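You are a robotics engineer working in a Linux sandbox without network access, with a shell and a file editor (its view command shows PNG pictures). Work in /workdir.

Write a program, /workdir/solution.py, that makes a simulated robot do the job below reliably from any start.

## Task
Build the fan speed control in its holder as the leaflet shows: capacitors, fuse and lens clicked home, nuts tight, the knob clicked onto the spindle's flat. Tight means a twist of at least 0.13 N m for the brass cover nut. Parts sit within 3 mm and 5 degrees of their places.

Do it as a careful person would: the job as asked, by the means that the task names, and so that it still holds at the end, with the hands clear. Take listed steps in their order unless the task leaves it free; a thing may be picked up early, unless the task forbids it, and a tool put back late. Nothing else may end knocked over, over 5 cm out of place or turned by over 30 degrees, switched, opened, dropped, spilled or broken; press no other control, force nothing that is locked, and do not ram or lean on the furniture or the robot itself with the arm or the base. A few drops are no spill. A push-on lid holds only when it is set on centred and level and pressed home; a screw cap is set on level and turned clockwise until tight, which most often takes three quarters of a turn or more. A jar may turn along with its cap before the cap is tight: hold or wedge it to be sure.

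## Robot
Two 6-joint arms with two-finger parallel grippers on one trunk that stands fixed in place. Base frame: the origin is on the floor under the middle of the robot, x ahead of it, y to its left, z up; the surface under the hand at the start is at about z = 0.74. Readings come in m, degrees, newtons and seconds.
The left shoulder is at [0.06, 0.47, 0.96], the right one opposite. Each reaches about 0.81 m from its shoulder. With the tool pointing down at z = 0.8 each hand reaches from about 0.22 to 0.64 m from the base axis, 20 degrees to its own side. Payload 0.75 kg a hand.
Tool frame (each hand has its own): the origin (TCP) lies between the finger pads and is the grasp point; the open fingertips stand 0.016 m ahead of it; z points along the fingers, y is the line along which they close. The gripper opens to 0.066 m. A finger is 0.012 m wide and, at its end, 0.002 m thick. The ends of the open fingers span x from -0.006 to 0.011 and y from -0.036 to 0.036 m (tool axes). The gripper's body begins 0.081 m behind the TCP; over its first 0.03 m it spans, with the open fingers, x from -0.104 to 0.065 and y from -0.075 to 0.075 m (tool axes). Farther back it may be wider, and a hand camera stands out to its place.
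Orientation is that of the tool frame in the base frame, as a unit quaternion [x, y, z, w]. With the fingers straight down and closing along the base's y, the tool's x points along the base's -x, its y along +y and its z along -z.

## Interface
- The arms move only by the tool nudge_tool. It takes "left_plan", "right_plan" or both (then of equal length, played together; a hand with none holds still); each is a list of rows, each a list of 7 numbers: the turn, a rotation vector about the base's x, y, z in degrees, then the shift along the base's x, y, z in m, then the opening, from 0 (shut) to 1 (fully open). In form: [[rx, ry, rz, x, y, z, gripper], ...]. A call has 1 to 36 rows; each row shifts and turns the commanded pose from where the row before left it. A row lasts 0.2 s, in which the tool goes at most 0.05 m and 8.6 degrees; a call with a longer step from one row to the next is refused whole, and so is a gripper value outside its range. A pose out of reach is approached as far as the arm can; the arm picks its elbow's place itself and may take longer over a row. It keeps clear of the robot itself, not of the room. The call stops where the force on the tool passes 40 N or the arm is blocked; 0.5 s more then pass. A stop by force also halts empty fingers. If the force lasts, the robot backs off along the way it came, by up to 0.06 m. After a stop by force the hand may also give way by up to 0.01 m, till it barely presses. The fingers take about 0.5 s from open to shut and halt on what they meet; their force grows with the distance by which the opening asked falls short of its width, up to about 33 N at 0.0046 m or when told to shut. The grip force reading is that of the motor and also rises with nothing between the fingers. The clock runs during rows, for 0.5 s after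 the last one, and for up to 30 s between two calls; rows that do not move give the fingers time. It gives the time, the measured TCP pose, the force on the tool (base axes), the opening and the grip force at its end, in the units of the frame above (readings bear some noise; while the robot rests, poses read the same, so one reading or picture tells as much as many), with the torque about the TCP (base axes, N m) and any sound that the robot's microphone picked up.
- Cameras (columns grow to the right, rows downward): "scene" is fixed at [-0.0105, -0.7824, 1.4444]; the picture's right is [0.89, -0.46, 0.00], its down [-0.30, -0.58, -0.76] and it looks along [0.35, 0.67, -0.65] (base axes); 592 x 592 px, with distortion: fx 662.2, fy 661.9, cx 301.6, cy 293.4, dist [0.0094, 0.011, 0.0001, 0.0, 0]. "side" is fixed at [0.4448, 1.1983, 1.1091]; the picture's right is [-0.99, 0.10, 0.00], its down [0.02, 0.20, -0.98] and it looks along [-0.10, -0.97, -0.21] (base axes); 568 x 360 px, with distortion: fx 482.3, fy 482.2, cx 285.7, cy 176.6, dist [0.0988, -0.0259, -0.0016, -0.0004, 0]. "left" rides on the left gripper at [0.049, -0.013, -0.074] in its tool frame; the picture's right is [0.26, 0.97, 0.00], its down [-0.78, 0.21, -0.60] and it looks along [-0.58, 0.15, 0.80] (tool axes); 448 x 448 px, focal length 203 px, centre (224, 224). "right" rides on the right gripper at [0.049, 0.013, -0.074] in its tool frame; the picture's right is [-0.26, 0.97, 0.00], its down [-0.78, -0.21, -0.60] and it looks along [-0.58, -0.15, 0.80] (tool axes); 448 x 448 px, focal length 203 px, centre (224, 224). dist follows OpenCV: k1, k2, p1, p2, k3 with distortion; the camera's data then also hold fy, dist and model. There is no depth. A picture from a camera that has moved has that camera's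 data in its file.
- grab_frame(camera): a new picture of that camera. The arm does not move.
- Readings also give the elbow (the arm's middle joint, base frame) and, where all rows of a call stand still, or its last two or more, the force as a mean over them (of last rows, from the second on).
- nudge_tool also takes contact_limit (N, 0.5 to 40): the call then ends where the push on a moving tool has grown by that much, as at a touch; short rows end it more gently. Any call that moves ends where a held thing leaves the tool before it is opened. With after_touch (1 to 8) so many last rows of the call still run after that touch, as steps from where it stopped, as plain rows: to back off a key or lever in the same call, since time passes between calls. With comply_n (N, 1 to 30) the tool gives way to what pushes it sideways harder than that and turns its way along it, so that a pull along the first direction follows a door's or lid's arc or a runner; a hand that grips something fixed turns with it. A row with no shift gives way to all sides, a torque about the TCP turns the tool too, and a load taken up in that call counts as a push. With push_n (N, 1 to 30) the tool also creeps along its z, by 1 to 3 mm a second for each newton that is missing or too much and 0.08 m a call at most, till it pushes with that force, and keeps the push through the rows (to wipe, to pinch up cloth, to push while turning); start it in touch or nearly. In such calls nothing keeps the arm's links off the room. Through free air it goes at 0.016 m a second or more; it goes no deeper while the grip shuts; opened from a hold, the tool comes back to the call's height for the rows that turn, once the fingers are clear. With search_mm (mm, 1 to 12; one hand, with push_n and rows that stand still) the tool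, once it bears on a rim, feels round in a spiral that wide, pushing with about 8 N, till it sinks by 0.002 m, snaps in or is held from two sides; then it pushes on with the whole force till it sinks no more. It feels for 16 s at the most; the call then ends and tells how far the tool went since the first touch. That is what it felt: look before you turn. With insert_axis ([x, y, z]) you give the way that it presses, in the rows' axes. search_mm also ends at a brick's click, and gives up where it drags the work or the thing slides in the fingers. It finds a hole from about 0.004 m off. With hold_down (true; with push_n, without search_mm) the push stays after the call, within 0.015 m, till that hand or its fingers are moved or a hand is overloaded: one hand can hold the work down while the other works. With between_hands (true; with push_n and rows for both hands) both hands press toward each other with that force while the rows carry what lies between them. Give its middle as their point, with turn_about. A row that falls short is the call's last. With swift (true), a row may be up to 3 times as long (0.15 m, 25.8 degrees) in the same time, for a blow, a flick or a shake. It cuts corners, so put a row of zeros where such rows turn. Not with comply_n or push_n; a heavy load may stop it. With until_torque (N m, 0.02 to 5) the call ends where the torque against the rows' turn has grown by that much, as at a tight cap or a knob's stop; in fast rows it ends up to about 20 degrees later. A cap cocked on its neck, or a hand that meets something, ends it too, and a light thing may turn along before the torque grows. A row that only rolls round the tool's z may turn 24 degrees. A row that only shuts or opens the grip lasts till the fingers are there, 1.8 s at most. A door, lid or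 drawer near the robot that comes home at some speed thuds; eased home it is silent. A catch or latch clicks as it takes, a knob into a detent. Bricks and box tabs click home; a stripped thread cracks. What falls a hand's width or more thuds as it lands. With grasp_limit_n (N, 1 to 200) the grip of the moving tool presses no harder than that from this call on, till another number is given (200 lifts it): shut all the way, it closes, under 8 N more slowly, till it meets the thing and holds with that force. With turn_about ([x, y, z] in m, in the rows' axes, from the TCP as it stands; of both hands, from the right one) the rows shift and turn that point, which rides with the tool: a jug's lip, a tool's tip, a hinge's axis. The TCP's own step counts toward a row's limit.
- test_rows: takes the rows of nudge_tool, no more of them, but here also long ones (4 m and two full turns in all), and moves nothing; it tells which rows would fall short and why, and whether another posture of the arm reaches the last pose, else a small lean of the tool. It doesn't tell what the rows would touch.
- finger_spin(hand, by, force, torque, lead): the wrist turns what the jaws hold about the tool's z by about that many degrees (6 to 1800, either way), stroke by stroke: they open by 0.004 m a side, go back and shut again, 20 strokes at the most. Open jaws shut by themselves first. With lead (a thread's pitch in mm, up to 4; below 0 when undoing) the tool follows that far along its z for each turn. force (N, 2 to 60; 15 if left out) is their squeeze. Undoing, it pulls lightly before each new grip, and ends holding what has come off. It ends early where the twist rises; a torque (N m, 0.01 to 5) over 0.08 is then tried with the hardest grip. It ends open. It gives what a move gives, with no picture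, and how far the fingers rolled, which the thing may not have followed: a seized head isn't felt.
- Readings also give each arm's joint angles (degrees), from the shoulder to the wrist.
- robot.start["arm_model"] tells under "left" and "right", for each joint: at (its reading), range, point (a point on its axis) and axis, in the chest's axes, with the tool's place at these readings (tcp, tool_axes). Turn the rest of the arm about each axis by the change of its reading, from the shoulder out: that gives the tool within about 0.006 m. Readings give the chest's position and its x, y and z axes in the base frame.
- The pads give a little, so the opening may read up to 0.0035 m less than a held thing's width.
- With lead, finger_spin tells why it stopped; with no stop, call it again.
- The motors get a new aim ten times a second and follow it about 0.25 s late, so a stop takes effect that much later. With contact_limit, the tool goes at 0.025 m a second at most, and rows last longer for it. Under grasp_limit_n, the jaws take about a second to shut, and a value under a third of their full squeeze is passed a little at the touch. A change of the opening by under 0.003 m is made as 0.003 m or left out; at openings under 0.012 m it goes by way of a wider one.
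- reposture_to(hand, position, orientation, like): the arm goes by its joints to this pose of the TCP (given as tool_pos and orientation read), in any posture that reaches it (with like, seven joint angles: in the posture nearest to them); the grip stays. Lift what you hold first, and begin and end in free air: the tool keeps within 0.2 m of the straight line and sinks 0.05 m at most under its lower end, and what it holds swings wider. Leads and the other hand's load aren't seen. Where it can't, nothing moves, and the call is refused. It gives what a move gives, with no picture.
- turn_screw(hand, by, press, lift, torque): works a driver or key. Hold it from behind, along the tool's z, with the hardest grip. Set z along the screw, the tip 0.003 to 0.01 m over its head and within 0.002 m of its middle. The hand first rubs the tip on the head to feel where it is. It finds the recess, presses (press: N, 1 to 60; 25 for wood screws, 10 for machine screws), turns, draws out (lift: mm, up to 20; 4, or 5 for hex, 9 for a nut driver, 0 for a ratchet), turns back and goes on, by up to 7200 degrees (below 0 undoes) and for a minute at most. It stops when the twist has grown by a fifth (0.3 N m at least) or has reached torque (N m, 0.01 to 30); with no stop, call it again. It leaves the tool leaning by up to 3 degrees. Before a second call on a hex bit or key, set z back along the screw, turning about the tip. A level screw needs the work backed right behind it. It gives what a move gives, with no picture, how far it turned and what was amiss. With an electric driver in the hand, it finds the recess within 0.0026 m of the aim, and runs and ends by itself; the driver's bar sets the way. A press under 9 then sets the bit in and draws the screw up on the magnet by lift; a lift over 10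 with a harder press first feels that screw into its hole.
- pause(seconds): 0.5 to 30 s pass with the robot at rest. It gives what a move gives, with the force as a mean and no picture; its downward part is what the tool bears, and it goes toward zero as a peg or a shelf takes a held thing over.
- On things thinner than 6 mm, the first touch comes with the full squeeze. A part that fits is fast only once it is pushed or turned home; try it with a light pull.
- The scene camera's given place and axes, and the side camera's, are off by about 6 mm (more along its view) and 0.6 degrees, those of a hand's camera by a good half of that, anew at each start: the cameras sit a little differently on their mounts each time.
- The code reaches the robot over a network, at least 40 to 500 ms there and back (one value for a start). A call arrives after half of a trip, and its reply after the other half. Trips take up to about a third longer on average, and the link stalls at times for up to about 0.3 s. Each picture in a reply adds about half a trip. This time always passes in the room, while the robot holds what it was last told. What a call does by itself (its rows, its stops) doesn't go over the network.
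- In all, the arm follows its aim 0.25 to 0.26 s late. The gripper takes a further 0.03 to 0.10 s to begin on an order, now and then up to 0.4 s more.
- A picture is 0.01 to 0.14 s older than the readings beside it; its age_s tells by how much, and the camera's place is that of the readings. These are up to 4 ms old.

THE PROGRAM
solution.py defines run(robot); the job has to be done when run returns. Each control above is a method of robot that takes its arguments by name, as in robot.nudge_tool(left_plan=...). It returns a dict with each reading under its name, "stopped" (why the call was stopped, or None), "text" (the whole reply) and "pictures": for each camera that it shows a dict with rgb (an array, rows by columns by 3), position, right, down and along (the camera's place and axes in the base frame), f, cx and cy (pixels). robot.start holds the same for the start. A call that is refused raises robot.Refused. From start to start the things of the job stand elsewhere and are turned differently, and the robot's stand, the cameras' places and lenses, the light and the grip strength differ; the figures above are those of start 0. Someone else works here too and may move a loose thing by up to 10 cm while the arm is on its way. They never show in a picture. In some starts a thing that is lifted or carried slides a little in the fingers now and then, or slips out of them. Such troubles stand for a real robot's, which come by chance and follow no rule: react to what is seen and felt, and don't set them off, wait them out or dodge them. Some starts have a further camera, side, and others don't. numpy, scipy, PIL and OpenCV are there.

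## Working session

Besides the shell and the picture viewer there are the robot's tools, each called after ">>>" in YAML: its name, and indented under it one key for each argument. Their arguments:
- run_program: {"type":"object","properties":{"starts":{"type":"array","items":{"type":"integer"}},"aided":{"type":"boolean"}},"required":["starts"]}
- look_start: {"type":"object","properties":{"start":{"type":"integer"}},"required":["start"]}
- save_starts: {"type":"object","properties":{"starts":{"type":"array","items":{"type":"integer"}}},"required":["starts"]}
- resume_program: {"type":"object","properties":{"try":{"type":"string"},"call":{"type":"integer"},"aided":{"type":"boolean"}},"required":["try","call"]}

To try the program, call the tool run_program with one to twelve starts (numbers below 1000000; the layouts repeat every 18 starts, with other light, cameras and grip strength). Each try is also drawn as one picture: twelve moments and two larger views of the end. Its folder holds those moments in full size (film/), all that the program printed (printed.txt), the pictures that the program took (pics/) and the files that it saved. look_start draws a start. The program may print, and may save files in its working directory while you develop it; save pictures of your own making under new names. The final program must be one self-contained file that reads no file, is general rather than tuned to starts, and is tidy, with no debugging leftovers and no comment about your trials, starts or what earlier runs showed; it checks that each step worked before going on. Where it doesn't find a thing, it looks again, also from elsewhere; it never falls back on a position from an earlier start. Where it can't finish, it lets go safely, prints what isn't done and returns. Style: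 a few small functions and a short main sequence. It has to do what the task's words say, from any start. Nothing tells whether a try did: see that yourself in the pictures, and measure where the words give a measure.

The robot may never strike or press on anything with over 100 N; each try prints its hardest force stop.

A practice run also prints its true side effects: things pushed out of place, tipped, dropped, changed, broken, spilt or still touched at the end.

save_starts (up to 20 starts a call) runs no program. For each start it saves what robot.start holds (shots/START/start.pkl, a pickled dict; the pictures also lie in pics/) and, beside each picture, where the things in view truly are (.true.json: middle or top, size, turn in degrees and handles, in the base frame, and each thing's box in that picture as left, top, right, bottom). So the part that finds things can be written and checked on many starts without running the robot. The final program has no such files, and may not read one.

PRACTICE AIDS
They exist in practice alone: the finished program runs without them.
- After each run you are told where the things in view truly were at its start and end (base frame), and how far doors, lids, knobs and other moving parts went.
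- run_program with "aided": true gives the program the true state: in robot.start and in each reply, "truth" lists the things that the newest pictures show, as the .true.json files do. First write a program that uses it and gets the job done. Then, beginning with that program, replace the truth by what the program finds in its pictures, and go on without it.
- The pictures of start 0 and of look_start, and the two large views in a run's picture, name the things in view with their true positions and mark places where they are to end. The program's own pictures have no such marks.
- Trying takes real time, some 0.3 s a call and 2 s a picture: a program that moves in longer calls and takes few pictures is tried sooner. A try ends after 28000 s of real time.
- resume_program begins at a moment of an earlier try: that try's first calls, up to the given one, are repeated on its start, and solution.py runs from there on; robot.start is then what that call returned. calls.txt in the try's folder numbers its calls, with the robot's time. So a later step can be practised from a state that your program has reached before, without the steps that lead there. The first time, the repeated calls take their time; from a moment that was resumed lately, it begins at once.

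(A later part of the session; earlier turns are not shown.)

```bash
cd /workdir; cat src/main.py src/plan.py; cat w mk
```

```text
# ---------------------------------------------------------------- the job

def deliver(room, part, carry):
    """Seat the held part, let go of it and make sure that it sits right."""
    try:
        seat(room, carry.arm, part, inverse(room.pose_of('base')) @ carry.target)
    except Setback:
        if not (part.clicks and carry.arm.clicked):
            raise
    if part.clicks:
        room.fitted.add(part.name)
    if part.play:
        point_to(room, carry.arm, part, [0])
    let_go(room, carry.arm, part)
    if not part.clicks:
        see_placed(room, carry.arm, part)
        if not in_place(room, part):
            raise Setback(f'the {part.name} does not sit right')


def carry_on(room, part):
    """Take the part one carry nearer its place; True once it sits there."""
    locate(room, part)
    if not part.clicks and in_place(room, part):
        return True
    carry = None if lying_on(room, part) else next_carry(room, part, room.pose_of('base') @ part.place)
    if carry is None:
        make_room(room, part)
        return False
    report('carry', part.name, carry.arm.side, carry.width * 1e3, describe(carry.pick), describe(carry.target @ carry.grasp), carry.last)
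    with room.trying(part, carry.grasp):
        pick(room, part, carry, approach(room, part, carry))
        if carry.last:
            deliver(room, part, carry)
        else:
            put(room, carry.arm, part, carry.target)
    return carry.last


def install(room, part):
    """One go at fitting the part; True once it is fitted."""
    if part.name not in room.fitted and not carry_on(room, part):
        return False
    if part in NUTS:
        checkpoint(room, 'on', part.name)
        run_down(room, part)
        checkpoint(room, 'down', part.name)
        tighten(room, part)
    room.fitted.add(part.name)
    room.things[part.name] = (part.shape, room.pose_of('base') @ part.place)
    return True


def keep_at(room, step, *what):
    """Repeat the step till it is through; after a setback free the hands and begin anew."""
    for _ in range(12):
        try:
            for arm in room.arms:
                free_hand(room, arm)
            if step(room, *what):
                return True
        except Setback as setback:
            print(f'Setback: {setback}.')
            report('SETBACK', str(setback))
            checkpoint(room, 'setback')
    return False


def withdraw(room):
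    for arm in room.arms:
        free_hand(room, arm)
        room.park(arm)
    return True


def run(robot):
    room = Room(robot)
    if keep_at(room, get_to_know):
        checkpoint(room, 'known')
        for part in PARTS:
            if not keep_at(room, install, part):
                break
            checkpoint(room, 'done', part.name)
    keep_at(room, withdraw)
    missing = [part.name for part in PARTS if part.name not in room.fitted]
    print(f'Not fitted: {", ".join(missing)}.' if missing else 'The fan speed control is built.')


# ---------------------------------------------------------------- choosing grasps, and stops on the table between them

HAND_HULL = Solid(np.r_[FINGERS[0].corners, FINGERS[1].corners, HAND_BODY.corners] / MM, FINGER, 999).corners
BACK_OFF, COST_PER_CARRY = 45 * MM, 1.5
# Leans of a plug, with their costs, that bring the wrist of a slanting hand nearer to its shoulder.
SKEWS = [(np.eye(4), 0)] + [(turn(axis, angle), (angle / 2) ** 1.6) for angle in (2, 3.5, 5) for axis in (X, -X, -Y)]
Carry = namedtuple('Carry', 'arm grasp width opening pick target last')


def lift_for(part):
    return max(35 * MM, part.entry + 12 * MM)


def stops_for(room, part, now, rests):
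    """Poses on the table with room round them: near where the part is now, and near the base on both sides."""
    spots = np.dstack([CHART, np.full(CHART.shape[:2], TABLE_Z)])
    gaps = np.min([shape.distance(apply(inverse(T), spots + 6 * MM * Z)).clip(None, .03)
                   for name, (shape, T) in room.things.items() if name not in (part.name, 'table')], 0).astype(np.float32)
    wishes = [apply(now, part.shape.middle)]
    wishes += [apply(room.pose_of('base'), np.array([-.115, y, 0])) for y in (0, -.05, .05, -.12, .12, -.22, .22)]
    distances = np.linalg.norm(CHART - np.array(wishes)[:, None, None, :2], axis=-1) + 9 * (room.inland < 35 * MM)
    stops, half = [], int(np.linalg.norm(part.shape.high - part.shape.middle) / CHART_STEP) + 1
    for rest in rests:
        for yaw in range(0, 1 if part.round and abs(rest[2, 2]) > .99 else 360, 15):
            T, footprint = part.resting(turn(Z, yaw) @ rest, 0 * Z), np.zeros((2 * half + 1,) * 2, np.uint8)
            corners = np.int32(apply(T, part.shape.corners)[:, 1::-1] / CHART_STEP + half + .5)
            free = cv2.erode(gaps, cv2.fillConvexPoly(footprint, cv2.convexHull(corners), 1))
            costs = (distances - free + 9 * (free < 7 * MM)).reshape(len(wishes), -1)
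            stops += [shift(spots.reshape(-1, 3)[k]) @ T for k in set(costs.argmin(1)[costs.min(1) < 1])]
    return stops


def reach_costs(arm, part, stands, last=False):
    """Rough cost of each twin and grasp for the part at each of the poses, seeing only the table and the joints.
    At the last pose the camera should look steeply down, and the shoulder needs some way left to press with."""
    grasps, widths, _, fitting = part.grasps
    twins = stands[:, None] @ part.twins
    ups = np.einsum('sti,gij->stgj', twins[..., 2, :], grasps).astype(np.float32)
    costs = np.full(ups.shape[:-1], np.inf, np.float32)
    index = np.nonzero((ups[..., 2] < -.45) & (np.abs(ups[..., 1]) < .6))
    up = ups[index]
    lowest = (up[:, :3] @ np.float32(HAND_HULL.T)).min(1) + up[:, 3] - np.abs(up[:, 1]) * widths[index[2]] / 2
    index = tuple(k[lowest > TABLE_Z + .5 * MM] for k in index)
    tools = twins[index[:2]] @ grasps[index[2]]
    q, slant = arm.joints(tools), 1 + tools[:, 2, :3] @ arm.mount[:3, 2]
    costs[index] = strain(q) + 2 * np.abs(tools[:, 2, 1]) + (slant + part.clicks * (q[:, 1] - 64).clip(0) / 2 if last else .3 * slant)
    return np.where(fitting | (not last), costs, np.inf)


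def room_cost(room, arm, part, tool, width, last=False):
    """Cost of the lack of room for coming to this tool pose and rising from it, and the opening to come with."""
    rise, spares = (part.entry + 12 * MM, [(5, 0)]) if last else (lift_for(part), [(7, .4), (13, .1), (20, 0)])
    q = arm.joints(np.array([tool @ shift(-share * BACK_OFF * Z) for share in (0, .2, .5, 1)]
                            + [shift(share * rise * Z) @ tool for share in (.3, .6, 1)]))
    if not np.isfinite(strain(q)).all() or np.abs(q - q[0]).max() > 45:
        return np.inf, width
    options = [(np.inf, width)]
    for spare, cost in spares:
        opening = min(width + spare * MM, FULL_WIDTH)
        for count in (1, len(q)):
            gap = room.clearance(arm, q[:count], opening, ignore=[part.name], far=8 * MM).min()
            if gap < .3 * MM:
                return min(options)
        options.append((cost + 1.5 * np.exp(-gap / (1.5 * MM)), opening))
    return min(options)


def cheapest_chain(costs, grasp_costs, count):
    """The cheapest carries, as (arm, grasp, from, to), from the first pose to one beyond the count; and their cost."""
    value, choices = np.where(np.arange(costs.shape[1]) < count, np.inf, 0).astype(np.float32), []
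    for _ in range(4):
        onward = costs + value[:, None]
        total = costs + (onward.min(1) + grasp_costs + COST_PER_CARRY)[:, None]
        choices.append((onward, total))
        value = np.minimum(value, total.min((0, 2)))
        if np.isfinite(value[0]) and len(choices) > 1:
            break
    chain, here = [], 0
    while np.isfinite(value[0]) and here < count:
        onward, total = choices.pop()
        arm, grasp = np.unravel_index(total[:, here].argmin(), total[:, here].shape)
        chain.append((arm, grasp, here, onward[arm, :, grasp].argmin()))
        here = chain[-1][3]
    return chain, value[0]


def grasp_costs_for(room, part):
    """What speaks against each grasp itself; those like one that has failed cost more."""
    grasps, _, costs, _ = part.grasps
    for failed in room.failed_grasps[part.name]:
        costs = costs + 1.2 * np.exp(-(turn_apart(part.twins, inverse(failed), inverse(grasps)) / 30) ** 2)
    return costs


def plan_carries(room, part, stands, goal):
    """The first carry of the cheapest chain over these poses to the goal that has room everywhere, and the chain's
    cost. A plug straightens itself in its sockets, so it may lean a little for the sake of reach."""
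    (grasps, widths, _, _), grasp_costs = part.grasps, grasp_costs_for(room, part)
    skews, skew_costs = (np.array(column) for column in zip(*(SKEWS if part in PLUGS else SKEWS[:1])))
    tips = shift(goal[:3, 3] - part.entry * Z)
    goals, count = tips @ skews @ inverse(tips) @ goal, len(stands)
    costs = np.array([np.r_[reach_costs(arm, part, stands), reach_costs(arm, part, goals, True)] for arm in room.arms])
    costs[:, count:] += skew_costs[:, None, None]
    stands = np.r_[stands, goals]
    useful = np.flatnonzero((np.isfinite(costs).any(2).sum(1) > 1).any(0))
    costs, checked = costs[..., useful], {}
    least = costs.min(2)
    while len(useful):
        chain, total = cheapest_chain(least, np.float32(grasp_costs[useful]), count)
        if not chain:
            break
        ends = [(a, s, costs[a, s, :, g].argmin(), g) for a, g, *pair in chain for s in pair]
        if all(end in checked for end in ends):
            (a, g, _, target), (tool, opening) = chain[0], checked[ends[0]]
            return Carry(room.arms[a], grasps[useful[g]], widths[useful[g]], opening, tool,
                         stands[target] @ part.twins[ends[1][2]], target >= count), total
        for a, s, t, g in [end for end in (ends[0], *ends[::-1]) if end not in checked][:1]:
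            tool = stands[s] @ part.twins[t] @ grasps[useful[g]]
            cost, opening = room_cost(room, room.arms[a], part, tool, widths[useful[g]], s >= count)
            checked[a, s, t, g] = tool, opening
            costs[a, s, t, g] += cost
            least[a, s, g] = costs[a, s, :, g].min()
    return None, np.inf


def next_carry(room, part, goal):
    """Take the part straight to its goal if that is easy, else by way of the table; None if neither will do."""
    now = room.pose_of(part.name)
    carry, cost = plan_carries(room, part, now[None], goal)
    if cost < 2 * COST_PER_CARRY + 1.5:
        return carry
    stops = [stop for stop in stops_for(room, part, now, part.stops)
             if np.linalg.norm(stop[:3, 3] - now[:3, 3]) > .02 or turn_apart(part.twins, now, stop) > 10]
    return plan_carries(room, part, np.array([now, *stops]), goal)[0]


def any_carry(room, part):
    """Any way to lift the part, or None. The fingers may come askew, as they turn the part when they shut."""
    now, yaws = room.pose_of(part.name), np.array([0, 12, -12, 24, -24])
    middle, (grasps, widths) = shift(apply(now, part.shape.middle)), part.grasps[:2]
    stands = middle @ turn(Z, yaws) @ inverse(middle) @ now
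    costs = np.array([reach_costs(arm, part, stands) for arm in room.arms])
    costs += grasp_costs_for(room, part) + np.abs(yaws)[:, None, None] / 10
    for a, s, t, g in np.argwhere(np.isfinite(costs))[np.argsort(costs[np.isfinite(costs)])]:
        tool = stands[s] @ part.twins[t] @ grasps[g]
        cost, opening = room_cost(room, room.arms[a], part, tool, widths[g] + abs(yaws[s]) / 6 * MM)
        if np.isfinite(cost):
            return Carry(room.arms[a], grasps[g], widths[g], opening, tool, None, False)
    return None


def free_stop(room, arm, part):
    """A pose on the table, or just over it, at which the arm can let go of the part as it holds it."""
    now = arm.tool @ arm.load[1]
    options = []
    for rests, extra in ((part.stops + part.rests[1:], 0), ([pose(now[:3, :3])], 3)):
        targets = (np.array(stops_for(room, part, now, rests))[:, None] @ part.twins).reshape(-1, 4, 4)
        tools = targets @ inverse(arm.load[1])
        lowest = (tools[:, 2, :3] @ HAND_HULL.T).min(1) + tools[:, 2, 3] - np.abs(tools[:, 2, 1]) * (arm.width / 2 + 4 * MM)
        drops = (TABLE_Z + MM - lowest).clip(0)
        costs = extra + strain(arm.joints(tools)) + 400 * drops + np.linalg.norm(step_between(arm.tool, tools), axis=1) / 3
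        options += [(cost, shift(drop * Z) @ target) for cost, drop, target in zip(costs, drops, targets) if cost < 12]
    for _, target in sorted(options, key=lambda option: option[0]):
        tool = target @ inverse(arm.load[1])
        if (np.isfinite(room_cost(room, arm, part, tool, arm.width)[0])
                and room.route(arm, arm.joints(shift(25 * MM * Z) @ tool)) is not None):
            return target
    raise Setback(f'there is no room to set the {part.name} down')
#!/bin/bash
awk -v a=${2:-0} -v b=${3:-99999} '$1+0>=a && $1+0<=b' /workdir/runs/$1/printed.txt | grep -v -E "stroke|assembly" | cut -c1-${4:-170} | sed 's/  */ /g'
#!/bin/bash
# mk extra... : src files in order + extras -> solution.py
cd /workdir; cat $(for f in $(cat order); do echo src/$f.py; done) "$@" > solution.py; python -m py_compile solution.py && wc -l solution.py
```

```bash
cd /workdir; cat src/arm.py src/room.py
```

```text
# ---------------------------------------------------------------- one arm: readings, calibration and moves

FULL_WIDTH = .0659
# Degrees by which a joint's command must lead it: against sag, and against friction in the way it moves.
SAG, SAG_PER_LOAD = np.array([0, -.14, 0, 0, .05, 0]), np.array([0, -.135, -.165, -.9, -.85, 0])
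FRICTION, FRICTION_PER_LOAD = np.array([.26, .09, .05, .25, .2, .4]), np.array([0, .087, .12, 0, 0, 0])
USUAL_LAG = np.array([.3, .25, .35, .6, .5, .9])
COMPLIANCE = np.array([1.3, .22, .25, .6, .6, 4.])  # degrees for each N m
# Likely size of each calibration term: joint offsets, shoulder shift, camera shift and camera turn.
CALIBRATION_SPREAD = np.r_[1, 1, 1, 3.5, 3, 3, [8 * MM] * 3, [.6 * MM] * 3, [.004] * 3]


class Setback(Exception):
    """A step did not work."""


class Arm:
    def __init__(self, robot, side):
        self.robot, self.side, self.sign = robot, side, 1 if side == 'left' else -1
        self.shoulder = np.add(robot.start['arm_model'][side]['point'][1], robot.start['chest position'])
        self.calibration, self.sightings = np.zeros(15), []
        self.opening, self.load, self.table_colour, self.heard = FULL_WIDTH, None, None, ''
        self.read(robot.start)
        self.aim, self.ways = self.q, np.ones(6)
        self.mount = inverse(self.reported) @ camera_pose(robot.start['pictures'][side])

    def read(self, reply):
        """Take in a reply; the joint angles are sharpened by the finer readings of the tool's pose."""
        get = lambda name: np.array(reply[f'{self.side}_{name}'], float)
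        self.reported = pose(Rotation.from_quat(get('orientation')).as_matrix(), get('tool_pos'))
        q = get('joint angles')[[0, 1, 3, 4, 5, 6]] * [-self.sign, 1, 1, -self.sign, 1, -self.sign]
        weight = np.repeat([1 / (.06 * MM), 1 / .0008], 3)
        slope = np.radians(jacobian(self.shoulder, q)) * weight[:, None]
        miss = step_between(chain(self.shoulder, q)[6], self.reported) * weight
        self.q = q + np.linalg.solve(slope.T @ slope + np.eye(6) / .04 ** 2, slope.T @ miss)
        self.width, self.force, self.torque = float(get('gripper_width')), get('force'), get('torque')
        self.heard += reply.get('heard', '')
        self.trouble = reply['stopped'] or next((key for key in reply if 'out of reach' in key or 'leant on' in key), None)

    def frames(self, q, calibration=None):
        terms = self.calibration if calibration is None else calibration
        return chain(self.shoulder + terms[6:9], q + terms[:6])

    @property
    def tool(self):
        return self.frames(self.q)[6]

    def camera(self, q, calibration=None):
        terms = self.calibration if calibration is None else calibration
        return self.frames(q, terms)[6] @ nudged(self.mount, terms[9:])

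    def joints(self, T):
        return joints_for(self.shoulder + self.calibration[6:9], T) - self.calibration[:6]

    @property
    def clicked(self):
        """Whether something has snapped home since the last grasp."""
        return 'snap' in self.heard

    @property
    def load_swings(self):
        """Whether the load is large enough to turn in the fingers by its own weight."""
        return self.load is not None and self.load[0].radii.max() > .06

    def levelled(self, path):
        """The path with the load kept as level as the joints allow."""
        tools = self.frames(path)[6]
        ups = (tools @ self.load[1])[:, :3, 2]
        ramp = np.linspace(0, 8, len(path))[:, None]
        upright = Rotation.from_rotvec(np.cross(ups, Z) * np.minimum(ramp, ramp[::-1]).clip(0, 1)).as_matrix()
        return self.joints(pose(upright @ tools[:, :3, :3], tools[:, :3, 3])).clip(JOINT_LOW, JOINT_HIGH)

    def recalibrate(self, base, base_spread):
        """Fit the calibration to all sightings of the base; gives the base's pose, corrected within its spread."""
        q, seen, trust = (np.array(part) for part in zip(*self.sightings))
        roots = np.swapaxes(np.linalg.cholesky(trust), 1, 2)
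        placed = lambda scaled: base @ shift(np.r_[scaled[15:17], 0] * base_spread) @ turn(Z, scaled[17] * base_spread * 300)

        def misses(scaled):
            steps = step_between(placed(scaled), self.camera(q, scaled[:15] * CALIBRATION_SPREAD) @ seen)
            errors = (roots @ steps[..., None])[..., 0]
            return np.r_[(errors / (1 + (errors ** 2).sum(1, keepdims=True) / 25) ** .25).ravel(), scaled]

        best = least_squares(misses, np.r_[self.calibration / CALIBRATION_SPREAD, 0, 0, 0]).x
        self.calibration = best[:15] * CALIBRATION_SPREAD
        return placed(best)

    def look(self):
        reply = self.robot.grab_frame(camera=self.side)
        self.heard += reply.get('heard', '')
        fingers = fingers_at(self.tool, self.width, FINGER_MASKS)
        view = View(reply['pictures'][self.side], self.camera(self.q), fingers, self.table_colour)
        self.table_colour = view.table_colour
        return view

    def lead(self, q, ways):
        """How far the command must lead the joints at q while they move in the given ways."""
        load = gravity_load(self.shoulder, q)
        return SAG + SAG_PER_LOAD * load + ways * (FRICTION + FRICTION_PER_LOAD * np.abs(load))

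    def command(self, aims, **options):
        """Send the joint commands as rows of tool steps."""
        aims = cut_into_rows(self.shoulder, self.aim, cut_into_rows(self.shoulder, self.aim, np.clip(aims, *JOINT_STOPS)))
        for first in range(0, len(aims), 36):
            batch = np.array([self.aim, *aims[first:first + 36]])
            poses = chain(self.shoulder, batch)[6]
            steps = step_between(poses[:-1], poses[1:])
            rows = np.c_[np.degrees(steps[:, 3:]), steps[:, :3], np.full(len(steps), self.opening / FULL_WIDTH)]
            self.read(self.robot.nudge_tool(**{f'{self.side}_plan': rows.tolist()}, **options))
            self.aim = batch[-1]
            if self.trouble:
                self.aim = self.q
                raise Setback(f'the {self.side} arm met with trouble: {self.trouble}')

    def follow(self, path, speed=1., free=True):
        """Pass through the joint angles of the path, slowing toward its end. The robot's own idea of the commanded
        pose drifts under load, so an unusual lag of a free hand at the end is put down to that."""
        points = np.array([self.q, *path])
        lengths = np.r_[0, np.cumsum(row_lengths(self.shoulder, points))] / speed
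        count = int(lengths[-1] * 1.3 + 2)
        shares = np.sin(np.linspace(0, np.pi / 2, count + 1)[1:] * .8) / np.sin(np.pi * .4)
        rows = np.array([np.interp(shares * lengths[-1], lengths + np.arange(len(points)) * 1e-9, joint)
                         for joint in points.T]).T
        rows[-1], ways, turning_point = points[-1], [], self.q
        for q in rows:
            moved = np.abs(q - turning_point) > .04
            self.ways = np.where(moved, np.sign(q - turning_point), self.ways)
            turning_point = np.where(moved, q, turning_point)
            ways.append(self.ways)
        aims = rows + self.lead(rows, np.array(ways))
        self.command([*aims, aims[-1]])
        if free:
            lag = rows[-1] - self.q
            self.aim = self.aim - lag + lag.clip(-USUAL_LAG, USUAL_LAG)

    def line_to(self, T):
        """Joint angles along the straight way from here to the tool pose T."""
        start, step = self.tool, step_between(self.tool, T)
        count = int(max(np.linalg.norm(step[:3]) / (8 * MM), np.linalg.norm(step[3:]) / .08)) + 1
        return self.joints(np.array([nudged(start, step * (k + 1) / count) for k in range(count)]))

    def glide(self, T, speed=.3):
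        self.follow(self.line_to(T), speed)

    def slope(self, point):
        """Shift of a point of the tool, and its turn, for each radian of each joint."""
        slope = jacobian(self.shoulder, self.q + self.calibration[:6])
        slope[:3] -= cross_matrix(self.tool[:3, :3] @ point) @ slope[3:]
        return slope

    def grip(self, width, **options):
        self.opening = np.clip(width, 0, FULL_WIDTH)
        self.command([self.aim] * 3, **options)

    def pull(self, point, poses):
        """Go to the poses without slowing; gives the twist that is then felt about the vertical at the point."""
        q = self.joints(poses)
        self.ways = np.where(np.abs(q[-1] - self.q) > .04, np.sign(q[-1] - self.q), self.ways)
        self.command(q + self.lead(q, self.ways))
        return self.torque[2] + np.cross(self.tool[:3, 3] - point, self.force)[2]


class Stroke:
    """A short way straight down to a tool pose. Gone again it ends much alike, despite the joints' friction,
    so the aim can be corrected by what a point of the tool missed."""

    LENGTH = 11 * MM

    def __init__(self, arm, T, point):
        self.arm, self.point, self.end = arm, point, shift(3.5 * MM * Z) @ T
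        self.q, self.depth = arm.joints(self.end), None
        line = self.offsets([-self.LENGTH])[0]
        self.out = np.copysign(np.maximum(np.abs(line), [0, 0, 0, .7, .7, 0]), line)
        self.out[np.abs(self.out) < .25] = 0
        arm.follow([*arm.line_to(shift(self.LENGTH * Z) @ self.end)[:-1], self.q + self.out], .3)

    def offsets(self, depths):
        return self.arm.joints(shift(-np.outer(depths, Z)) @ self.end) - self.arm.joints(self.end)

    def aims(self, offsets, way):
        self.arm.ways = np.where(self.out, way * np.sign(self.out), self.arm.ways)
        return self.q + offsets + self.arm.lead(self.q, self.arm.ways)

    def go(self, depth=0., force=0.):
        """Draw back, unless already there, and come in; then on by the depth, and press with the force."""
        rows = []
        if self.depth is not None:
            rows += list(self.aims(self.offsets(np.arange(self.depth, 0, -3 * MM)), 1)) if self.depth else []
            rows += list(self.aims(np.outer([.3, .7, 1, 1], self.out), 1))
        rows += list(self.aims(np.outer([.75, .52, .33, .18, .07, 0], self.out), -1))
        self.depth = 0.
        self.press(depth, force, rows)

    def press(self, depth, force, rows=()):
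        """From where the last stroke ended go on to this depth, and bring the downward force to this one."""
        push = -COMPLIANCE * force * self.arm.slope(self.point)[2]
        if rows:
            rows = [*rows, *self.aims(self.offsets(np.linspace(0, depth, int(depth / MM) + 2)[1:]), -1)]
            rows += list(rows[-1] + np.outer([.3, .6, 1], push)) if force else []
        else:
            rows = list(np.linspace(self.arm.aim, self.aims(self.offsets([depth]), -1)[0] + push, 6)[1:])
        self.depth = depth
        self.arm.command(rows + rows[-1:] * 2)

    def miss(self, T):
        return step_between(self.arm.tool @ shift(self.point), T @ shift(self.point))

    def correct(self, step):
        """Move the aim by this step; joints that take no part in the stroke move only if they must."""
        weight = np.repeat([1 / (.15 * MM), 1 / .01], 3)
        slope, cost = np.radians(self.arm.slope(self.point)) * weight[:, None], np.where(self.out, .3, 4.)
        for _ in range(2):
            move = np.linalg.solve(slope.T @ slope + np.diag(cost ** 2), slope.T @ (step * weight))
            stuck = (self.out == 0) & (np.abs(move) < .2)
            cost[stuck] = 1e3
        self.arm.ways = np.where((self.out == 0) & ~stuck, np.sign(move), self.arm.ways)
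        self.q = self.q + move

    def reach(self, T, within, tries=5):
        """Repeat the stroke till the point ends within so many mm of where the pose T has it."""
        for k in range(tries):
            self.go()
            miss = self.miss(T)
            report('stroke', mmdeg(miss))
            near = np.linalg.norm(miss[:3] / within) < MM and np.linalg.norm(miss[3:]) < .025
            self.correct(miss * (.4 if near else .7 if k else .95))
            if near:
                break


def row_lengths(shoulder, points):
    """How many rows at full speed each step between the joint angles takes."""
    poses = chain(shoulder, points)[6]
    steps = step_between(poses[:-1], poses[1:])
    return np.max([np.linalg.norm(steps[:, :3], axis=1) / .04, np.linalg.norm(steps[:, 3:], axis=1) / .13,
                   np.abs(np.diff(points, axis=0)).max(1) / 9], axis=0)


def cut_into_rows(shoulder, start, aims):
    points = np.array([start, *aims])
    counts = (row_lengths(shoulder, points) / 1.05).astype(int) + 1
    return np.concatenate([np.linspace(a, b, n + 1)[1:] for a, b, n in zip(points, points[1:], counts)])


def camera_pose(picture):
    left, _, right = np.linalg.svd(np.transpose([picture[axis] for axis in ('right', 'down', 'along')]))
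    return pose(left @ right, picture['position'])


# ---------------------------------------------------------------- what stands where, and ways round it

TABLE_Z, BASE_Z, TRAY_Z = .74, .7595, .752
FINGER_SKINS = [np.r_[Shape(finger.solids[:1]).skin(3.5), Shape(finger.solids[1:]).skin(8)] for finger in FINGERS]
BODY_SKIN = HAND_BODY.skin(13)
UNEXPLORED = Shape([block((0, 1000), (-1000, 1000), (0, 75), TABLE, 500)])
WALL = Shape([block((121, 300), (-900, 900), (0, 900), BACKDROP, 500)])


class Room:
    def __init__(self, robot):
        self.arms = [Arm(robot, 'right'), Arm(robot, 'left')]
        self.things, self.inland = {'stand': (STAND, np.eye(4))}, None
        self.fitted, self.screwed, self.failed_grasps = set(), {}, {part.name: [] for part in PARTS}

    def pose_of(self, name):
        return self.things[name][1]

    @contextmanager
    def careful(self):
        """Keep well above the table while it isn't known what stands on it."""
        self.things['unexplored'] = (UNEXPLORED, shift(TABLE_Z * Z))
        try:
            yield
        finally:
            del self.things['unexplored']

    @contextmanager
    def trying(self, part, grasp):
        """Remember the grasp if what is done with it fails."""
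        try:
            yield
        except Setback:
            self.failed_grasps[part.name].append(grasp)
            raise

    def prepare(self, views, *left_out):
        """Tell the views which things they should show, except those left out."""
        for view in views:
            things = [thing for name, thing in self.things.items() if name not in left_out + ('unexplored',)]
            view.expect(things, BACKDROP if 'table' in self.things else TABLE)
        return views

    def clearance(self, arm, q, width, load=None, ignore=(), far=.025):
        """Least distance, up to far, from the hand, its forearm and its load to all else, for each set of joints."""
        frames = arm.frames(np.atleast_2d(q))
        skins = [skin + side * width / 2 * Y for skin, side in zip(FINGER_SKINS, (-1, 1))] + [BODY_SKIN]
        local = np.concatenate(skins + ([apply(load[1], load[0].skin_points)] if load else []))
        forearm = apply(frames[2], np.outer([.15, .2, .25, .3], Z))
        points = np.concatenate([apply(frames[6], local), forearm], 1).reshape(-1, 3)
        slack = np.tile(np.r_[np.interp(-local[:, 2], [.02, .08], [0, 3 * MM]), [.035] * 4], len(forearm))
        distance, floor = np.minimum(points[:, 2] - TABLE_Z - slack, far), points[:, 2] - slack - far
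        for name, (shape, T) in self.things.items():
            if name not in ignore and name != 'table':
                corners = apply(T, shape.corners)
                near = np.flatnonzero(floor < corners[:, 2].max())
                for k, (low, high) in enumerate(zip(corners.min(0)[:2], corners.max(0))):
                    near = near[np.abs(points[near, k] - (low + high) / 2) < (high - low) / 2 + slack[near] + far]
                gaps = shape.distance(apply(inverse(T), points[near]), slack[near] + far) - slack[near]
                distance[near] = np.minimum(distance[near], gaps)
        return distance.reshape(len(forearm), -1).min(1)

    def route(self, arm, goal):
        """Joint angles that lead to the goal clear of everything, or None. Less room will do near its ends."""
        check = lambda q: self.clearance(arm, q, arm.opening if arm.load is None else arm.width, arm.load)
        ends = np.array([arm.q, goal])
        if (goal != goal.clip(*JOINT_STOPS)).any():
            return None
        end_room, end_points = check(ends), arm.frames(ends)[6][:, :3, 3]
        for ample in 14 * MM, 6 * MM:
            for path in detours(arm, ends):
                away = np.linalg.norm(arm.frames(path)[6][:, None, :3, 3] - end_points, axis=2)
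                needed = np.minimum((end_room - 2 * MM + .2 * away).min(1), ample)
                if (check(path[::4]) >= needed[::4]).all() and (check(path) >= needed).all():
                    return path
        return None

    def travel(self, arm, goal):
        path = self.route(arm, goal)
        if path is None:
            raise Setback(f'no free way for the {arm.side} arm')
        arm.follow(path, 1. if arm.load is None else .45 if arm.load_swings else .7)

    def park(self, arm):
        self.travel(arm, arm.joints(hand_pose([.26, .42 * arm.sign, 1.02], -15 * arm.sign)))

    def take_turn(self, arm):
        """Clear the other arm out of the way."""
        other = self.arms[arm is self.arms[0]]
        if other.tool[1, 3] * other.sign < .38 or other.tool[2, 3] < .98:
            self.park(other)


def detours(arm, ends):
    """Paths between two sets of joint angles, ever more lifted, tucked in and drawn back at their ends."""
    pairs = lambda *values: sorted(product(values, repeat=2), key=sum)
    for back, tuck, lift in product(pairs(0, .06), (0, .5, 1), pairs(0, 7, 15, 28, 45)):
        drawn = arm.joints(shift(np.outer(back, .6 * Z - X)) @ arm.frames(ends)[6]).clip(*JOINT_STOPS)
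        drawn = np.where(np.abs(drawn - ends).max(1, keepdims=True) < 60, drawn, ends)
        vias = drawn - np.outer(lift, np.eye(6)[1])
        vias[:, 1:3] += tuck * ([-15, 115] - vias[:, 1:3])
        corners = np.array([ends[0], drawn[0], *vias, drawn[1], ends[1]])
        path = np.concatenate([np.linspace(a, b, int(n * 4) + 2)[1:] for a, b, n in
                               zip(corners, corners[1:], row_lengths(arm.shoulder, corners))])
        path = arm.levelled(path) if arm.load_swings else path
        if np.abs(np.diff(path, axis=0)).max() < 15:
            yield path


def strain(q):
    """How near joint angles come to their limits; infinite beyond them."""
    margin = np.minimum(q - JOINT_LOW, JOINT_HIGH - q)
    return np.where(margin.min(-1) > 0, np.exp(-margin.clip(0) / 10).sum(-1), np.inf)
```

```bash
cd /workdir; cat src/find.py src/parts.py
```

```text
# ---------------------------------------------------------------- finding the parts

RANDOM = np.random.default_rng(0)


def map_furniture(room, views):
    """Find the table's outline, the leaflet and the parts board."""
    base = room.pose_of('base')
    green = cv2.morphologyEx(np.uint8(chart(views, [TABLE], TABLE_Z)[..., 0] > .4), cv2.MORPH_OPEN, np.ones((4, 4)))
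    outline = cv2.approxPolyDP(cv2.convexHull(cv2.findNonZero(green)), 1, True)[:, 0]
    top = cv2.fillConvexPoly(0 * green, cv2.convexHull(outline), 1)
    room.inland = cv2.distanceTransform(np.pad(top, 1), cv2.DIST_L2, 5)[1:-1, 1:-1] * CHART_STEP
    yaw = np.degrees(np.arctan2(base[1, 0], base[0, 0]))
    behind = np.abs((CHART - base[:2, 3]) @ base[:2, 0] - .13) < .09
    guess, _ = spot(room.prepare(views, 'leaflet', 'wall'), LEAFLET_FOOT, (BACKDROP, TABLE), TABLE_Z, yaw + np.arange(-8, 9), behind)
    leaflet = refine(views, LEAFLET, guess, spread((6, 8, .3), (.1, .1, 1)), (9, 6, 4, 2)).pose
    table = Shape([Solid([(*CHART[i, j] / MM, z) for j, i in outline for z in (-30, -4)], TABLE, 999)])
    room.things.update(leaflet=(LEAFLET, leaflet), wall=(WALL, leaflet), table=(table, shift(TABLE_Z * Z)))
    guess, match = spot(room.prepare(views), TRAY, (WOOD,), TRAY_Z, range(-90, 90, 3), top)
    fits = [refine(views, TRAY, guess @ turn(Z, half), spread((5, 5, 1), (.2, .2, 2)), (7, 4, 2, 1.5)) for half in (0, 180)]
    if match > .25:
        room.things['tray'] = (TRAY, max(fits, key=lambda fit: fit.share).pose)


def colour_evidence(views, part):
    """For each view and paint of the part, a picture that is above 0 for that paint and below 0 against it."""
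    evidence = []
    for view in views:
        strange, maps = view.strangeness(), {}
        for paint in set(part.shape.patches[2]) - {BARE}:
            like = np.maximum(view.likeness(paint), .5 * strange) - .35
            maps[paint] = np.where(view.unexplained(paint) > 0, like, np.minimum(like, .5 * strange) - .1).astype(np.float32)
        evidence.append(maps)
    return evidence


def colour_match(views, evidence, part, poses):
    """For each pose, how much of the part's surface shows its paints, beside a part of its mean size that all does."""
    points, normals, paints = part.shape.patches
    placed, gain = apply(poses, points), 0
    weights = np.where((paints == STEEL) & (part.paint != STEEL), .4, 1)
    for view, maps in zip(views, evidence):
        eye = unit(apply(inverse(poses), view.camera[:3, 3][None])[:, 0] - part.shape.middle)
        areas, pixels = np.maximum(eye @ normals.T, 0) * weights, view.project(placed)
        areas *= view.inside(pixels)
        for paint, picture in maps.items():
            gain = gain + (areas[:, paints == paint] * sample(picture, pixels[:, paints == paint])).sum(1)
    return gain / (len(views) * .65 * (np.linalg.norm(normals, axis=1) @ weights) / 4)


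def rough_poses(views, evidence, part, poses, count, level):
    """Move the poses about, level or freely, till they match the colours; gives the best few and their matches."""
    poses, middle = poses @ shift(part.shape.middle), shift(-part.shape.middle)
    size = np.linalg.norm(part.shape.high - part.shape.middle)
    scale = np.r_[[3 * MM + size / 10] * 2, np.array([3 * MM, .15, .15]) * (not level), .15]
    for shrink in np.geomspace(1, .15, 10):
        steps = RANDOM.normal(size=(len(poses), 8 + 200 // len(poses), 6)) * scale * shrink
        steps[:, 0] = 0
        turns = Rotation.from_rotvec(steps[..., 3:].reshape(-1, 3)).as_matrix().reshape(steps.shape[:2] + (3, 3))
        trials = pose(turns @ poses[:, None, :3, :3], poses[:, None, :3, 3] + steps[..., :3])
        lowest = (trials[..., 2, :3] @ (part.shape.corners - part.shape.middle).T).min(-1) + trials[..., 2, 3]
        trials[..., 2, 3] += np.maximum(TABLE_Z - MM - lowest, 0)
        scores = colour_match(views, evidence, part, trials.reshape(-1, 4, 4) @ middle).reshape(trials.shape[:2])
        poses, scores = trials[np.arange(len(poses)), scores.argmax(1)], scores.max(1)
        keep = distinct(part, poses, scores)[:max(count, int(len(poses) * .7))]
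        poses, scores = poses[keep], scores[keep]
    return poses[:count] @ middle, scores[:count]


def resting_poses(room, part, rest, place):
    """The part at rest, turned all ways, with its first solid above the place and on whatever is there."""
    below = [thing for name, thing in room.things.items() if name in ('tray', 'base', 'contact disc', 'cover') and name != part.name]
    eye = np.r_[place[:2], 1]
    depths = cast(below, eye, unit(np.array([(x, y, -.25) for x, y in product((-4 * MM, 0, 4 * MM), repeat=2)])))[0]
    T = part.resting(rest, np.r_[0, 0, max(1 - np.median(depths), TABLE_Z)])
    return shift(eye - Z) @ turn(Z, np.arange(0, 360, 20)) @ shift(-apply(T, part.shape.middles[0]) * [1, 1, 0]) @ T


def distinct(part, poses, scores):
    """Indices of the poses, best first, without those that are turned nearly like a better one."""
    keep = []
    for k in np.argsort(-scores):
        if not keep or turn_apart(part.look_alikes, poses[k], poses[keep]).min() > 18:
            keep.append(k)
    return keep


def turn_apart(twins, T, others):
    """Degrees between a pose and others, at the twin that is nearest."""
    traces = np.einsum('tij,...ij->...t', (T @ twins)[:, :3, :3], others[..., :3, :3])
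    return np.degrees(np.arccos(np.clip((traces.max(-1) - 1) / 2, -1, 1)))


def views_of(views, point, count):
    """The views that show the point best."""
    def merit(view):
        pixel = view.project(point)
        seen = view.inside(pixel, 15) and view.expected[int(pixel[1]) // 4, int(pixel[0]) // 4] not in (FINGER, BACKDROP)
        return seen / np.linalg.norm(point - view.camera[:3, 3])
    return [view for view in sorted(views, key=merit, reverse=True)[:count] if merit(view)]


def candidates(room, views, part):
    """Where the views show something like the part: (match, pose), best first."""
    room.prepare(views, part.name)
    size = np.sqrt(np.prod(np.sort(part.shape.high - part.shape.low)[1:])) / CHART_STEP / 3
    peaks = []
    for height in (TABLE_Z, TRAY_Z, BASE_Z):
        top = min(apply(part.resting(part.rests[0], height * Z), part.shape.solids[0].corners)[:, 2].max(), height + .04)
        like = chart(views, [part.paint], .7 * top + .3 * height)[..., 0] * (room.inland > 0)
        score = cv2.GaussianBlur(like, (0, 0), size) - .7 * cv2.GaussianBlur(like, (0, 0), 2.5 * size)
        peaks += [(score[i, j], *CHART[i, j], height) for i, j in np.argwhere((score == cv2.dilate(score, np.ones((7, 7)))) & (score > .02))]
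    found, places = [], []
    for score, *place in sorted(peaks, reverse=True):
        near = views_of(views, np.array(place), 4)
        if near and len(found) < 4 and score > .35 * max(peaks)[0] and all(np.linalg.norm(np.subtract(place, other)[:2]) > .018 for other in places):
            starts = np.concatenate([resting_poses(room, part, rest, place) for rest in part.rests[:2]])
            poses, scores = rough_poses(near, colour_evidence(near, part), part, starts, 1, True)
            found.append((scores[0], poses[0]))
            places.append(place)
    return sorted(found, key=lambda find: -find[0])


def line_evidence(views, part, T):
    """How well the part's thin lines (pins, pointer) stand out where this pose shows them; below 0 if they don't."""
    total = 0.
    for view, (start, end) in product(views, part.lines):
        points, eye = apply(T, np.linspace(start, end, 6)), view.camera[:3, 3]
        pixels, distance = view.project(points), np.linalg.norm(points - eye, axis=1)
        scale = view.focal / distance.mean()
        across = unit(pixels[-1] - pixels[0]) @ [[0, 1], [-1, 0]] * scale * MM
        seen = view.inside(pixels) & (cast(view.hiders + [(part.shape, T)], eye, view.rays(pixels))[0] > distance - 2.5 * MM)
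        profile = np.sqrt(sample(view.rgb, pixels[:, None] + np.arange(-3, 3.1, .5)[:, None] * across))
        if seen.sum() > 2:
            profile = profile[seen].mean(0)
            ridge = np.minimum(*[np.linalg.norm(profile[4:9] - flank, axis=1) for flank in (profile[:5], profile[8:])]).max()
            total += (min(ridge, 3) - .8) * np.linalg.norm(pixels[-1] - pixels[0]) / np.linalg.norm(end - start) / 1500
    return total


def off_place(room, part, T):
    """How far this pose of the part is from its place: to the side and upward in m, and turned in degrees."""
    home = room.pose_of('base') @ part.place
    way = apply(T, part.shape.middle) - apply(home, part.shape.middle)
    tilt = np.degrees(np.arccos(np.clip((part.twins[:, 2, 2] * T[2, 2]).max(), -1, 1)))
    return np.linalg.norm(way[:2]), way[2], tilt if part.round else turn_apart(part.twins, T, home)


def unrest(room, part, T):
    """A penalty for a pose that floats, sinks into something, leans on nothing or is an unusual one to rest in."""
    if off_place(room, part, T)[0] < 4 * MM:
        return 0
    points = apply(T, part.shape.skin_points)
    gaps = [points[:, 2].min() - TABLE_Z] + [shape.distance(apply(inverse(U), points)).min()
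                                             for name, (shape, U) in room.things.items() if name not in (part.name, 'table')]
    first, second = np.sort(gaps)[:2] / MM
    lean = min(np.linalg.norm((part.twins[:, :3, :3] @ T[2, :3]) - rest[2, :3], axis=1).min() for rest in part.rests)
    unusual = min(abs(T[2, 2] - part.rests[0][2, 2]), 1.5) * (part.paint != COIL)
    return min(.03 * max(abs(first) - 1, 0), .2) + min(lean, .1) * (.3 + (second > 3)) + .05 * unusual


def fit_part(room, views, part, guess):
    """The pose near the guess that best matches edges and colours in the views, and how well it does."""
    evidence, place = colour_evidence(room.prepare(views, part.name), part), apply(guess, part.shape.middles[0])
    level, free, reaches = spread((4, 4, .5), (.5, .5, 12)), spread(4, 12), (7, 5, 3, 2, 1.5)
    fits, middle = [], shift(part.shape.middles[0])
    if off_place(room, part, guess)[0] < 4 * MM:
        fits.append(refine(views, part.shape, guess, free, reaches))
    for rest in part.rests:
        poses = rough_poses(views, evidence, part, resting_poses(room, part, rest, place), 2, True)[0]
        fits += [refine(views, part.shape, T, level, reaches) for T in poses]
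    leans = pose(Rotation.from_rotvec(RANDOM.normal(size=(54, 3)) * [.5, .5, 0]).as_matrix(), place + 3 * MM * Z) @ shift(-place)
    starts = leans @ np.tile(resting_poses(room, part, part.rests[0], place), (3, 1, 1))
    fits += [refine(views, part.shape, T, free, reaches) for T in rough_poses(views, evidence, part, starts, 5, False)[0]]
    if part.pointed:
        pointed = [max(fit.pose @ turn(Z, np.arange(0, 360, 8)), key=lambda T: line_evidence(views, part, T)) for fit in fits]
        fits = [refine(views, part.shape, T, free if k else level, reaches[1:]) for k, T in enumerate(pointed)]
    length = np.median([fit.length for fit in fits]) + 2
    match = lambda fit: colour_match(views, evidence, part, fit.pose[None])[0]
    merit = lambda fit: ((fit.share - .3) * fit.length / length + .3 * match(fit) - unrest(room, part, fit.pose)
                         + .03 * line_evidence(views, part, fit.pose))
    best = max(fits, key=merit)
    if len(part.twins) > 1:
        others = [best.pose @ middle @ turn(axis, 180) @ inverse(middle) for axis in (X, Y)]
    elif part.pointed:
        others = []
    else:
        others = best.pose @ middle @ turn(Z, np.arange(20, 360, 20)) @ inverse(middle)
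        others = others[np.argsort(-colour_match(views, evidence, part, others))[:6]]
    prior = free if unrest(room, part, best.pose) > .02 else level
    best = max([best] + [refine(views, part.shape, T, prior, reaches[1:]) for T in others], key=merit)
    return best.pose, best.share, match(best)


def find_among(room, views, part):
    """Place the part where the views show it best; False if they don't show it."""
    found = candidates(room, views, part)
    fits = [fit_part(room, views_of(views, apply(T, part.shape.middle), 4) or views, part, T)
            for match, T in found if match > max(found[0][0] - .2, 0)]
    fits = [fit for fit in fits if fit[1] > .33 and fit[2] > .1]
    if fits:
        room.things[part.name] = (part.shape, max(fits, key=lambda fit: fit[1] + .5 * fit[2])[0])
    report('find', part.name, [(round(float(f[1]), 2), round(float(f[2]), 2)) for f in fits])
    return bool(fits)


def nearest_arm(room, point):
    return min(room.arms, key=lambda arm: np.linalg.norm(point - arm.shoulder))


def inspect(room, part, least_share=.33):
    """Look at the part from close by and from three sides; False if it isn't where it was."""
    guess, views = room.pose_of(part.name), []
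    middle, size = apply(guess, part.shape.middle), np.linalg.norm(part.shape.high - part.shape.middle)
    for extra in (.02, 0, 0):
        arm = nearest_arm(room, middle)
        arm.opening = FULL_WIDTH
        view = look_at(room, arm, middle, .115 + size * .8 + extra, views, -.3)
        views += [view] if view else []
    if not views:
        return False
    T, share, match = fit_part(room, views, part, guess)
    if np.linalg.norm(apply(T, part.shape.middle) - middle) > 8 * MM:
        T, share, match = max([(T, share, match), fit_part(room, views, part, T)], key=lambda fit: fit[1])
    report('inspect', part.name, len(views), share, match, views=views, part=part, T=T)
    if share < least_share or match < .13 and off_place(room, part, T)[0] > 4 * MM:
        return False
    sunk = TABLE_Z - apply(T, part.shape.corners)[:, 2].min()
    room.things[part.name] = (part.shape, shift(max(sunk, 0) * Z) @ T)
    return True


def locate(room, part):
    """Make sure where the part is: look where it was, then round about, then all over the table."""
    if part.name in room.things:
        if inspect(room, part, .42):
            return
        middle = apply(room.things.pop(part.name)[1], part.shape.middle) * [1, 1, 0] + TRAY_Z * Z
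        with room.careful():
            views = [look_at(room, nearest_arm(room, middle + step), middle + step, .22)
                     for step in .06 * np.array([-X, Y, X, -Y])]
        if find_among(room, [view for view in views if view], part) and inspect(room, part):
            return
    room.things.pop(part.name, None)
    with room.careful():
        views = survey(room, room.arms[0]) + survey(room, room.arms[1])
    if not (find_among(room, views, part) and inspect(room, part)):
        room.things.pop(part.name, None)
        raise Setback(f'the {part.name} is not to be seen')


# ---------------------------------------------------------------- the parts, their places and ways to hold them

FINGERTIP = np.array([3.4, 0, 15.5]) * MM
UP, FLAT, DOWN = turn(X, [0, 90, 180])


def pinches(centre, axes, width, depths, cost=0., fitting=True):
    """Grasps that close along the axes round the centre, from all sides: (tool pose, width, cost, good for fitting)."""
    rows = []
    for axis, pitch, flip, depth in product(axes, np.arange(0, 360, 7.5), (0, 180), depths):
        across = np.cross(axis, Z) if abs(axis[2]) < .5 else X
        frame = pose(np.c_[across, axis, np.cross(across, axis)], np.multiply(centre, MM))
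        tool = frame @ turn(Y, pitch) @ turn(Z, flip) @ shift(depth * MM * Z - FINGERTIP)
        rows.append((tool, width * MM, cost + .1 * (depths[-1] - depth), fitting))
    return rows


def level_axes(angles):
    return [turn(Z, angle)[:3, 0] for angle in angles]


class Part:
    """place: its pose on the base. twins: how many turns about z look alike. entry: mm above its place at which it
    first meets the rest. slack: mm above its place at which it may be let go. clicks: whether it must click home.
    wiggle: degrees by which to feel for its key, for each mm of feeling sideways. play: degrees by which it turns either way on its key. stops: in which of its ways to rest it may be put down.
    lines: thin features that tell how it is turned."""

    def __init__(self, name, solids, place, twins, rests, grasps, entry, slack=2.5, clicks=False, wiggle=0, play=0, stops=(0,), lines=()):
        self.name, self.shape, self.place, self.clicks = name, Shape(solids), place, clicks
        self.entry, self.slack, self.wiggle, self.play, self.round = entry * MM, slack * MM, wiggle, play, twins > 2
        self.twins, self.rests, self.all_grasps = turn(Z, np.arange(twins) * 360 / twins), rests, grasps
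        self.paint, self.stops, self.lines = solids[0].paint, [rests[k] for k in stops], np.array(lines) * MM
        if self.round and len(solids) == 1:
            self.twins = np.r_[self.twins, self.twins @ shift(2 * self.shape.middle) @ DOWN]
        self.pointed = len(lines) == 1
        self.look_alikes = turn(Z, np.arange(0, 360, 15)) if self.pointed else self.twins

    @cached_property
    def grasps(self):
        """Tool poses, widths, costs and fitness for fitting of the grasps in which only the pads touch the part."""
        tools, widths, costs, fitting = (np.array(column) for column in zip(*self.all_grasps))
        gap = np.concatenate([self.hand_gaps(tools[k:k + 96], widths[k:k + 96]) for k in range(0, len(tools), 96)]) / MM
        free = gap > 1.5
        return tools[free], widths[free], (costs + 1.2 * (2.8 - gap).clip(0))[free], fitting[free]

    def hand_gaps(self, tools, widths):
        """How near the hand comes to the part in each grasp, with its fingers opened a little."""
        points = apply(inverse(tools), np.r_[self.shape.skin_points, self.shape.corners])
        gaps = [HAND_BODY.distance(points).min(1) - 2.5 * MM]
        for finger, side in zip(FINGERS, (-1, 1)):
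            opened = side * (widths[:, None, None] / 2 + 3 * MM) * Y
            gaps += [finger.distance(points - opened, 3 * MM).min(1),
                     self.shape.distance(apply(tools, finger.corners + opened), 3 * MM).min(1)]
        return np.min(gaps, 0)

    def resting(self, rest, position):
        """Its pose when it rests in this way with its middle above the position."""
        centred = rest @ shift(-self.shape.middle)
        return shift(position - apply(centred, self.shape.corners)[:, 2].min() * Z) @ centred


def at(x, y, z, yaw=0):
    return shift(np.array([x, y, z]) * MM) @ turn(Z, yaw)


def plug_body(paint, width, depth, height, span):
    return [block((-width / 2, width / 2), (-depth / 2, depth / 2), (0, height), paint)] + [
        lathe([(.95, 0), (.95, -5), (.5, -6)], STEEL, (x, 0), 8) for x in (-span / 2, span / 2)]


def pin_lines(span):
    return [((x, 0, -1.8), (x, 0, -5.2)) for x in (-span / 2, span / 2)]


def capacitor(colour, paint, width, depth, height, span, x):
    low, high, depths = (0, 0, 7.5), (0, 0, height - 6), (0, 2)
    grasps = pinches(low, [X], width, depths) + pinches(high, [X], width, depths, .7)
    grasps += pinches(low, [Y], depth, (0, 2, 4.5), -.3) + pinches(high, [Y], depth, (0, 2, 4.5))
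    grasps += sum((pinches((off, 0, height / 2), [Z], height, depths, .7, False) for off in (-4, -2, 0, 2, 4)), [])
    return Part(f'{colour} capacitor', plug_body(paint, width, depth, height, span), at(x, 42, 7, 90), 2,
                [FLAT, turn(Y, 90), DOWN], grasps, 6, clicks=True, wiggle=.4, stops=(0, 1), lines=pin_lines(span))


def fuse():
    solids = plug_body(WHITE, 33.7, 12.4, 8.8, 22) + [block((-12.8, 12.8), (-3.8, 3.8), (8.8, 20.9), WHITE)]
    grasps = pinches((0, 0, 5), [X], 33.7, (0, 2)) + pinches((0, 0, 15.5), [X], 25.6, (0, 2), .8)
    grasps += pinches((0, 0, 15.5), [Y], 7.6, (0, 2, 4)) + pinches((0, 0, 10), [Z], 20.9, (0, 2), .7, False)
    return Part('fuse', solids, at(0, 71, 7), 2, [FLAT, turn(Y, 90), DOWN], grasps, 6, clicks=True, wiggle=.4, lines=pin_lines(22))


def disc():
    top = (8.3, 8.43)
    solids = [rod(28.1, (0, 8.4), WHITE, sides=40), rod(6.5, top, BARE), rod(2.4, top, BARE, (-19, 0), 12)]
    solids += [rod(3.64, (8.3, 8.7), BRASS, 19 * axis[:2], 16) for axis in level_axes(range(-80, 81, 40))]
    return Part('contact disc', solids, at(0, -38, 0), 1, [UP], pinches((0, 0, 5), level_axes(range(0, 180, 10)), 56.2, (0, 2)), 10, wiggle=2)


def spindle():
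    solids = [rod(7.9, (8.7, 15.9), BLACK), rod(2.9, (0, 8.7), STEEL, sides=16), rod(2.9, (15.9, 58.5), STEEL, sides=16),
              block((7.4, 22.5), (-3.1, 3.1), (10, 11), BRASS)]
    axes = level_axes(range(0, 180, 15))
    return Part('spindle', solids, at(0, -38, 1.3), 1, [UP] + [turn(X, 96) @ turn(Z, roll) for roll in (-10, 190)],
                pinches((0, 0, 28), axes, 5.8, (2, 7)), 8.7, stops=(1, 2))


def spring():
    return Part('spring', [rod(5.65, (0, 15.3), COIL)], at(0, -38, 17.2), 24, [UP, FLAT],
                pinches((0, 0, 8.5), [X], 12.6, (2, 4.5)) + pinches((0, 0, 7.8), [Z], 15.6, (2, 4.5), .5, False), 42.6, 20)


def cover():
    solids = [block((-55, 55), (-85, 85), (0, 37.8), CREAM, 3), rod(26.8, (37.8, 45.8), CREAM, (0, -38), 40),
              rod(3.3, (45.7, 45.83), BARE, (0, -38), 16),
              lathe([(4.1, 37.8), (4.1, 44.3), (2.8, 46.3)], CREAM, (16, 52), 16)]
    solids += [rod(2.8, (37.7, 37.83), BARE, (x, 8), 16) for x in (-44, 44)]
    grasps = sum((pinches((0, -38, height), level_axes([90 + off]), 53.6, [1], abs(off) / 30 + (height - 41) / 4)
                  for off in range(-30, 31, 10) for height in (41.5, 42.5, 43.5, 44.5)), [])
    return Part('cover', solids, at(0, 0, 0), 1, [UP], grasps, 24)


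def nut(name, x):
    solids = [lathe([(8, 11.6), (8.8, 12.6), (8.8, 23), (8, 24)], BRASS), rod(5.45, (0, 11.6), BRASS),
              rod(2.8, (-.03, .1), BARE, sides=12)]
    grasps = pinches((0, 0, 18), [X], 17.6, (2, 4.5, 7)) + pinches((0, 0, 12), [Z], 24, (2, 4.5), .5, False)
    return Part(name, solids, at(x, 8, 37.8), 24, [FLAT, DOWN, UP], grasps, 12.7, 9.5)


def lens():
    solids = [lathe([(7.9, 0), (7.9, 10.1), (5.1, 13.7)], RED), rod(4, (-.03, .1), BARE, sides=12)]
    return Part('lens', solids, at(16, 52, 37.8), 24, [UP, FLAT, DOWN],
                pinches((0, 0, 6.5), [X], 15.8, (0, 2, 4.5)), 8.5, clicks=True)


def knob():
    solids = [lathe([(15.7, 0), (15.7, 15), (13.7, 17.7)], BLACK, sides=32), block((3, 13.7), (-1.3, 1.3), (17.6, 17.9), WHITE)]
    grasps = pinches((0, 0, 8), level_axes(range(0, 180, 10)), 31.4, (2, 5))
    return Part('knob', solids, at(0, -38, 47), 1, [UP], grasps, 13, clicks=True, wiggle=3.5, play=12, lines=[((4.5, 0, 17.9), (12, 0, 17.9))])


PLUGS = [capacitor('blue', BLUE, 33.6, 13.5, 23.7, 24, 28.5), capacitor('yellow', YELLOW, 29.8, 11.4, 20.9, 20, 0),
         capacitor('red', RED, 25.7, 10.4, 17.7, 16, -28.5), fuse()]
NUTS = [nut('near nut', -44), nut('far nut', 44)]
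PARTS = [*PLUGS, disc(), spindle(), spring(), cover(), *NUTS, lens(), knob()]
```

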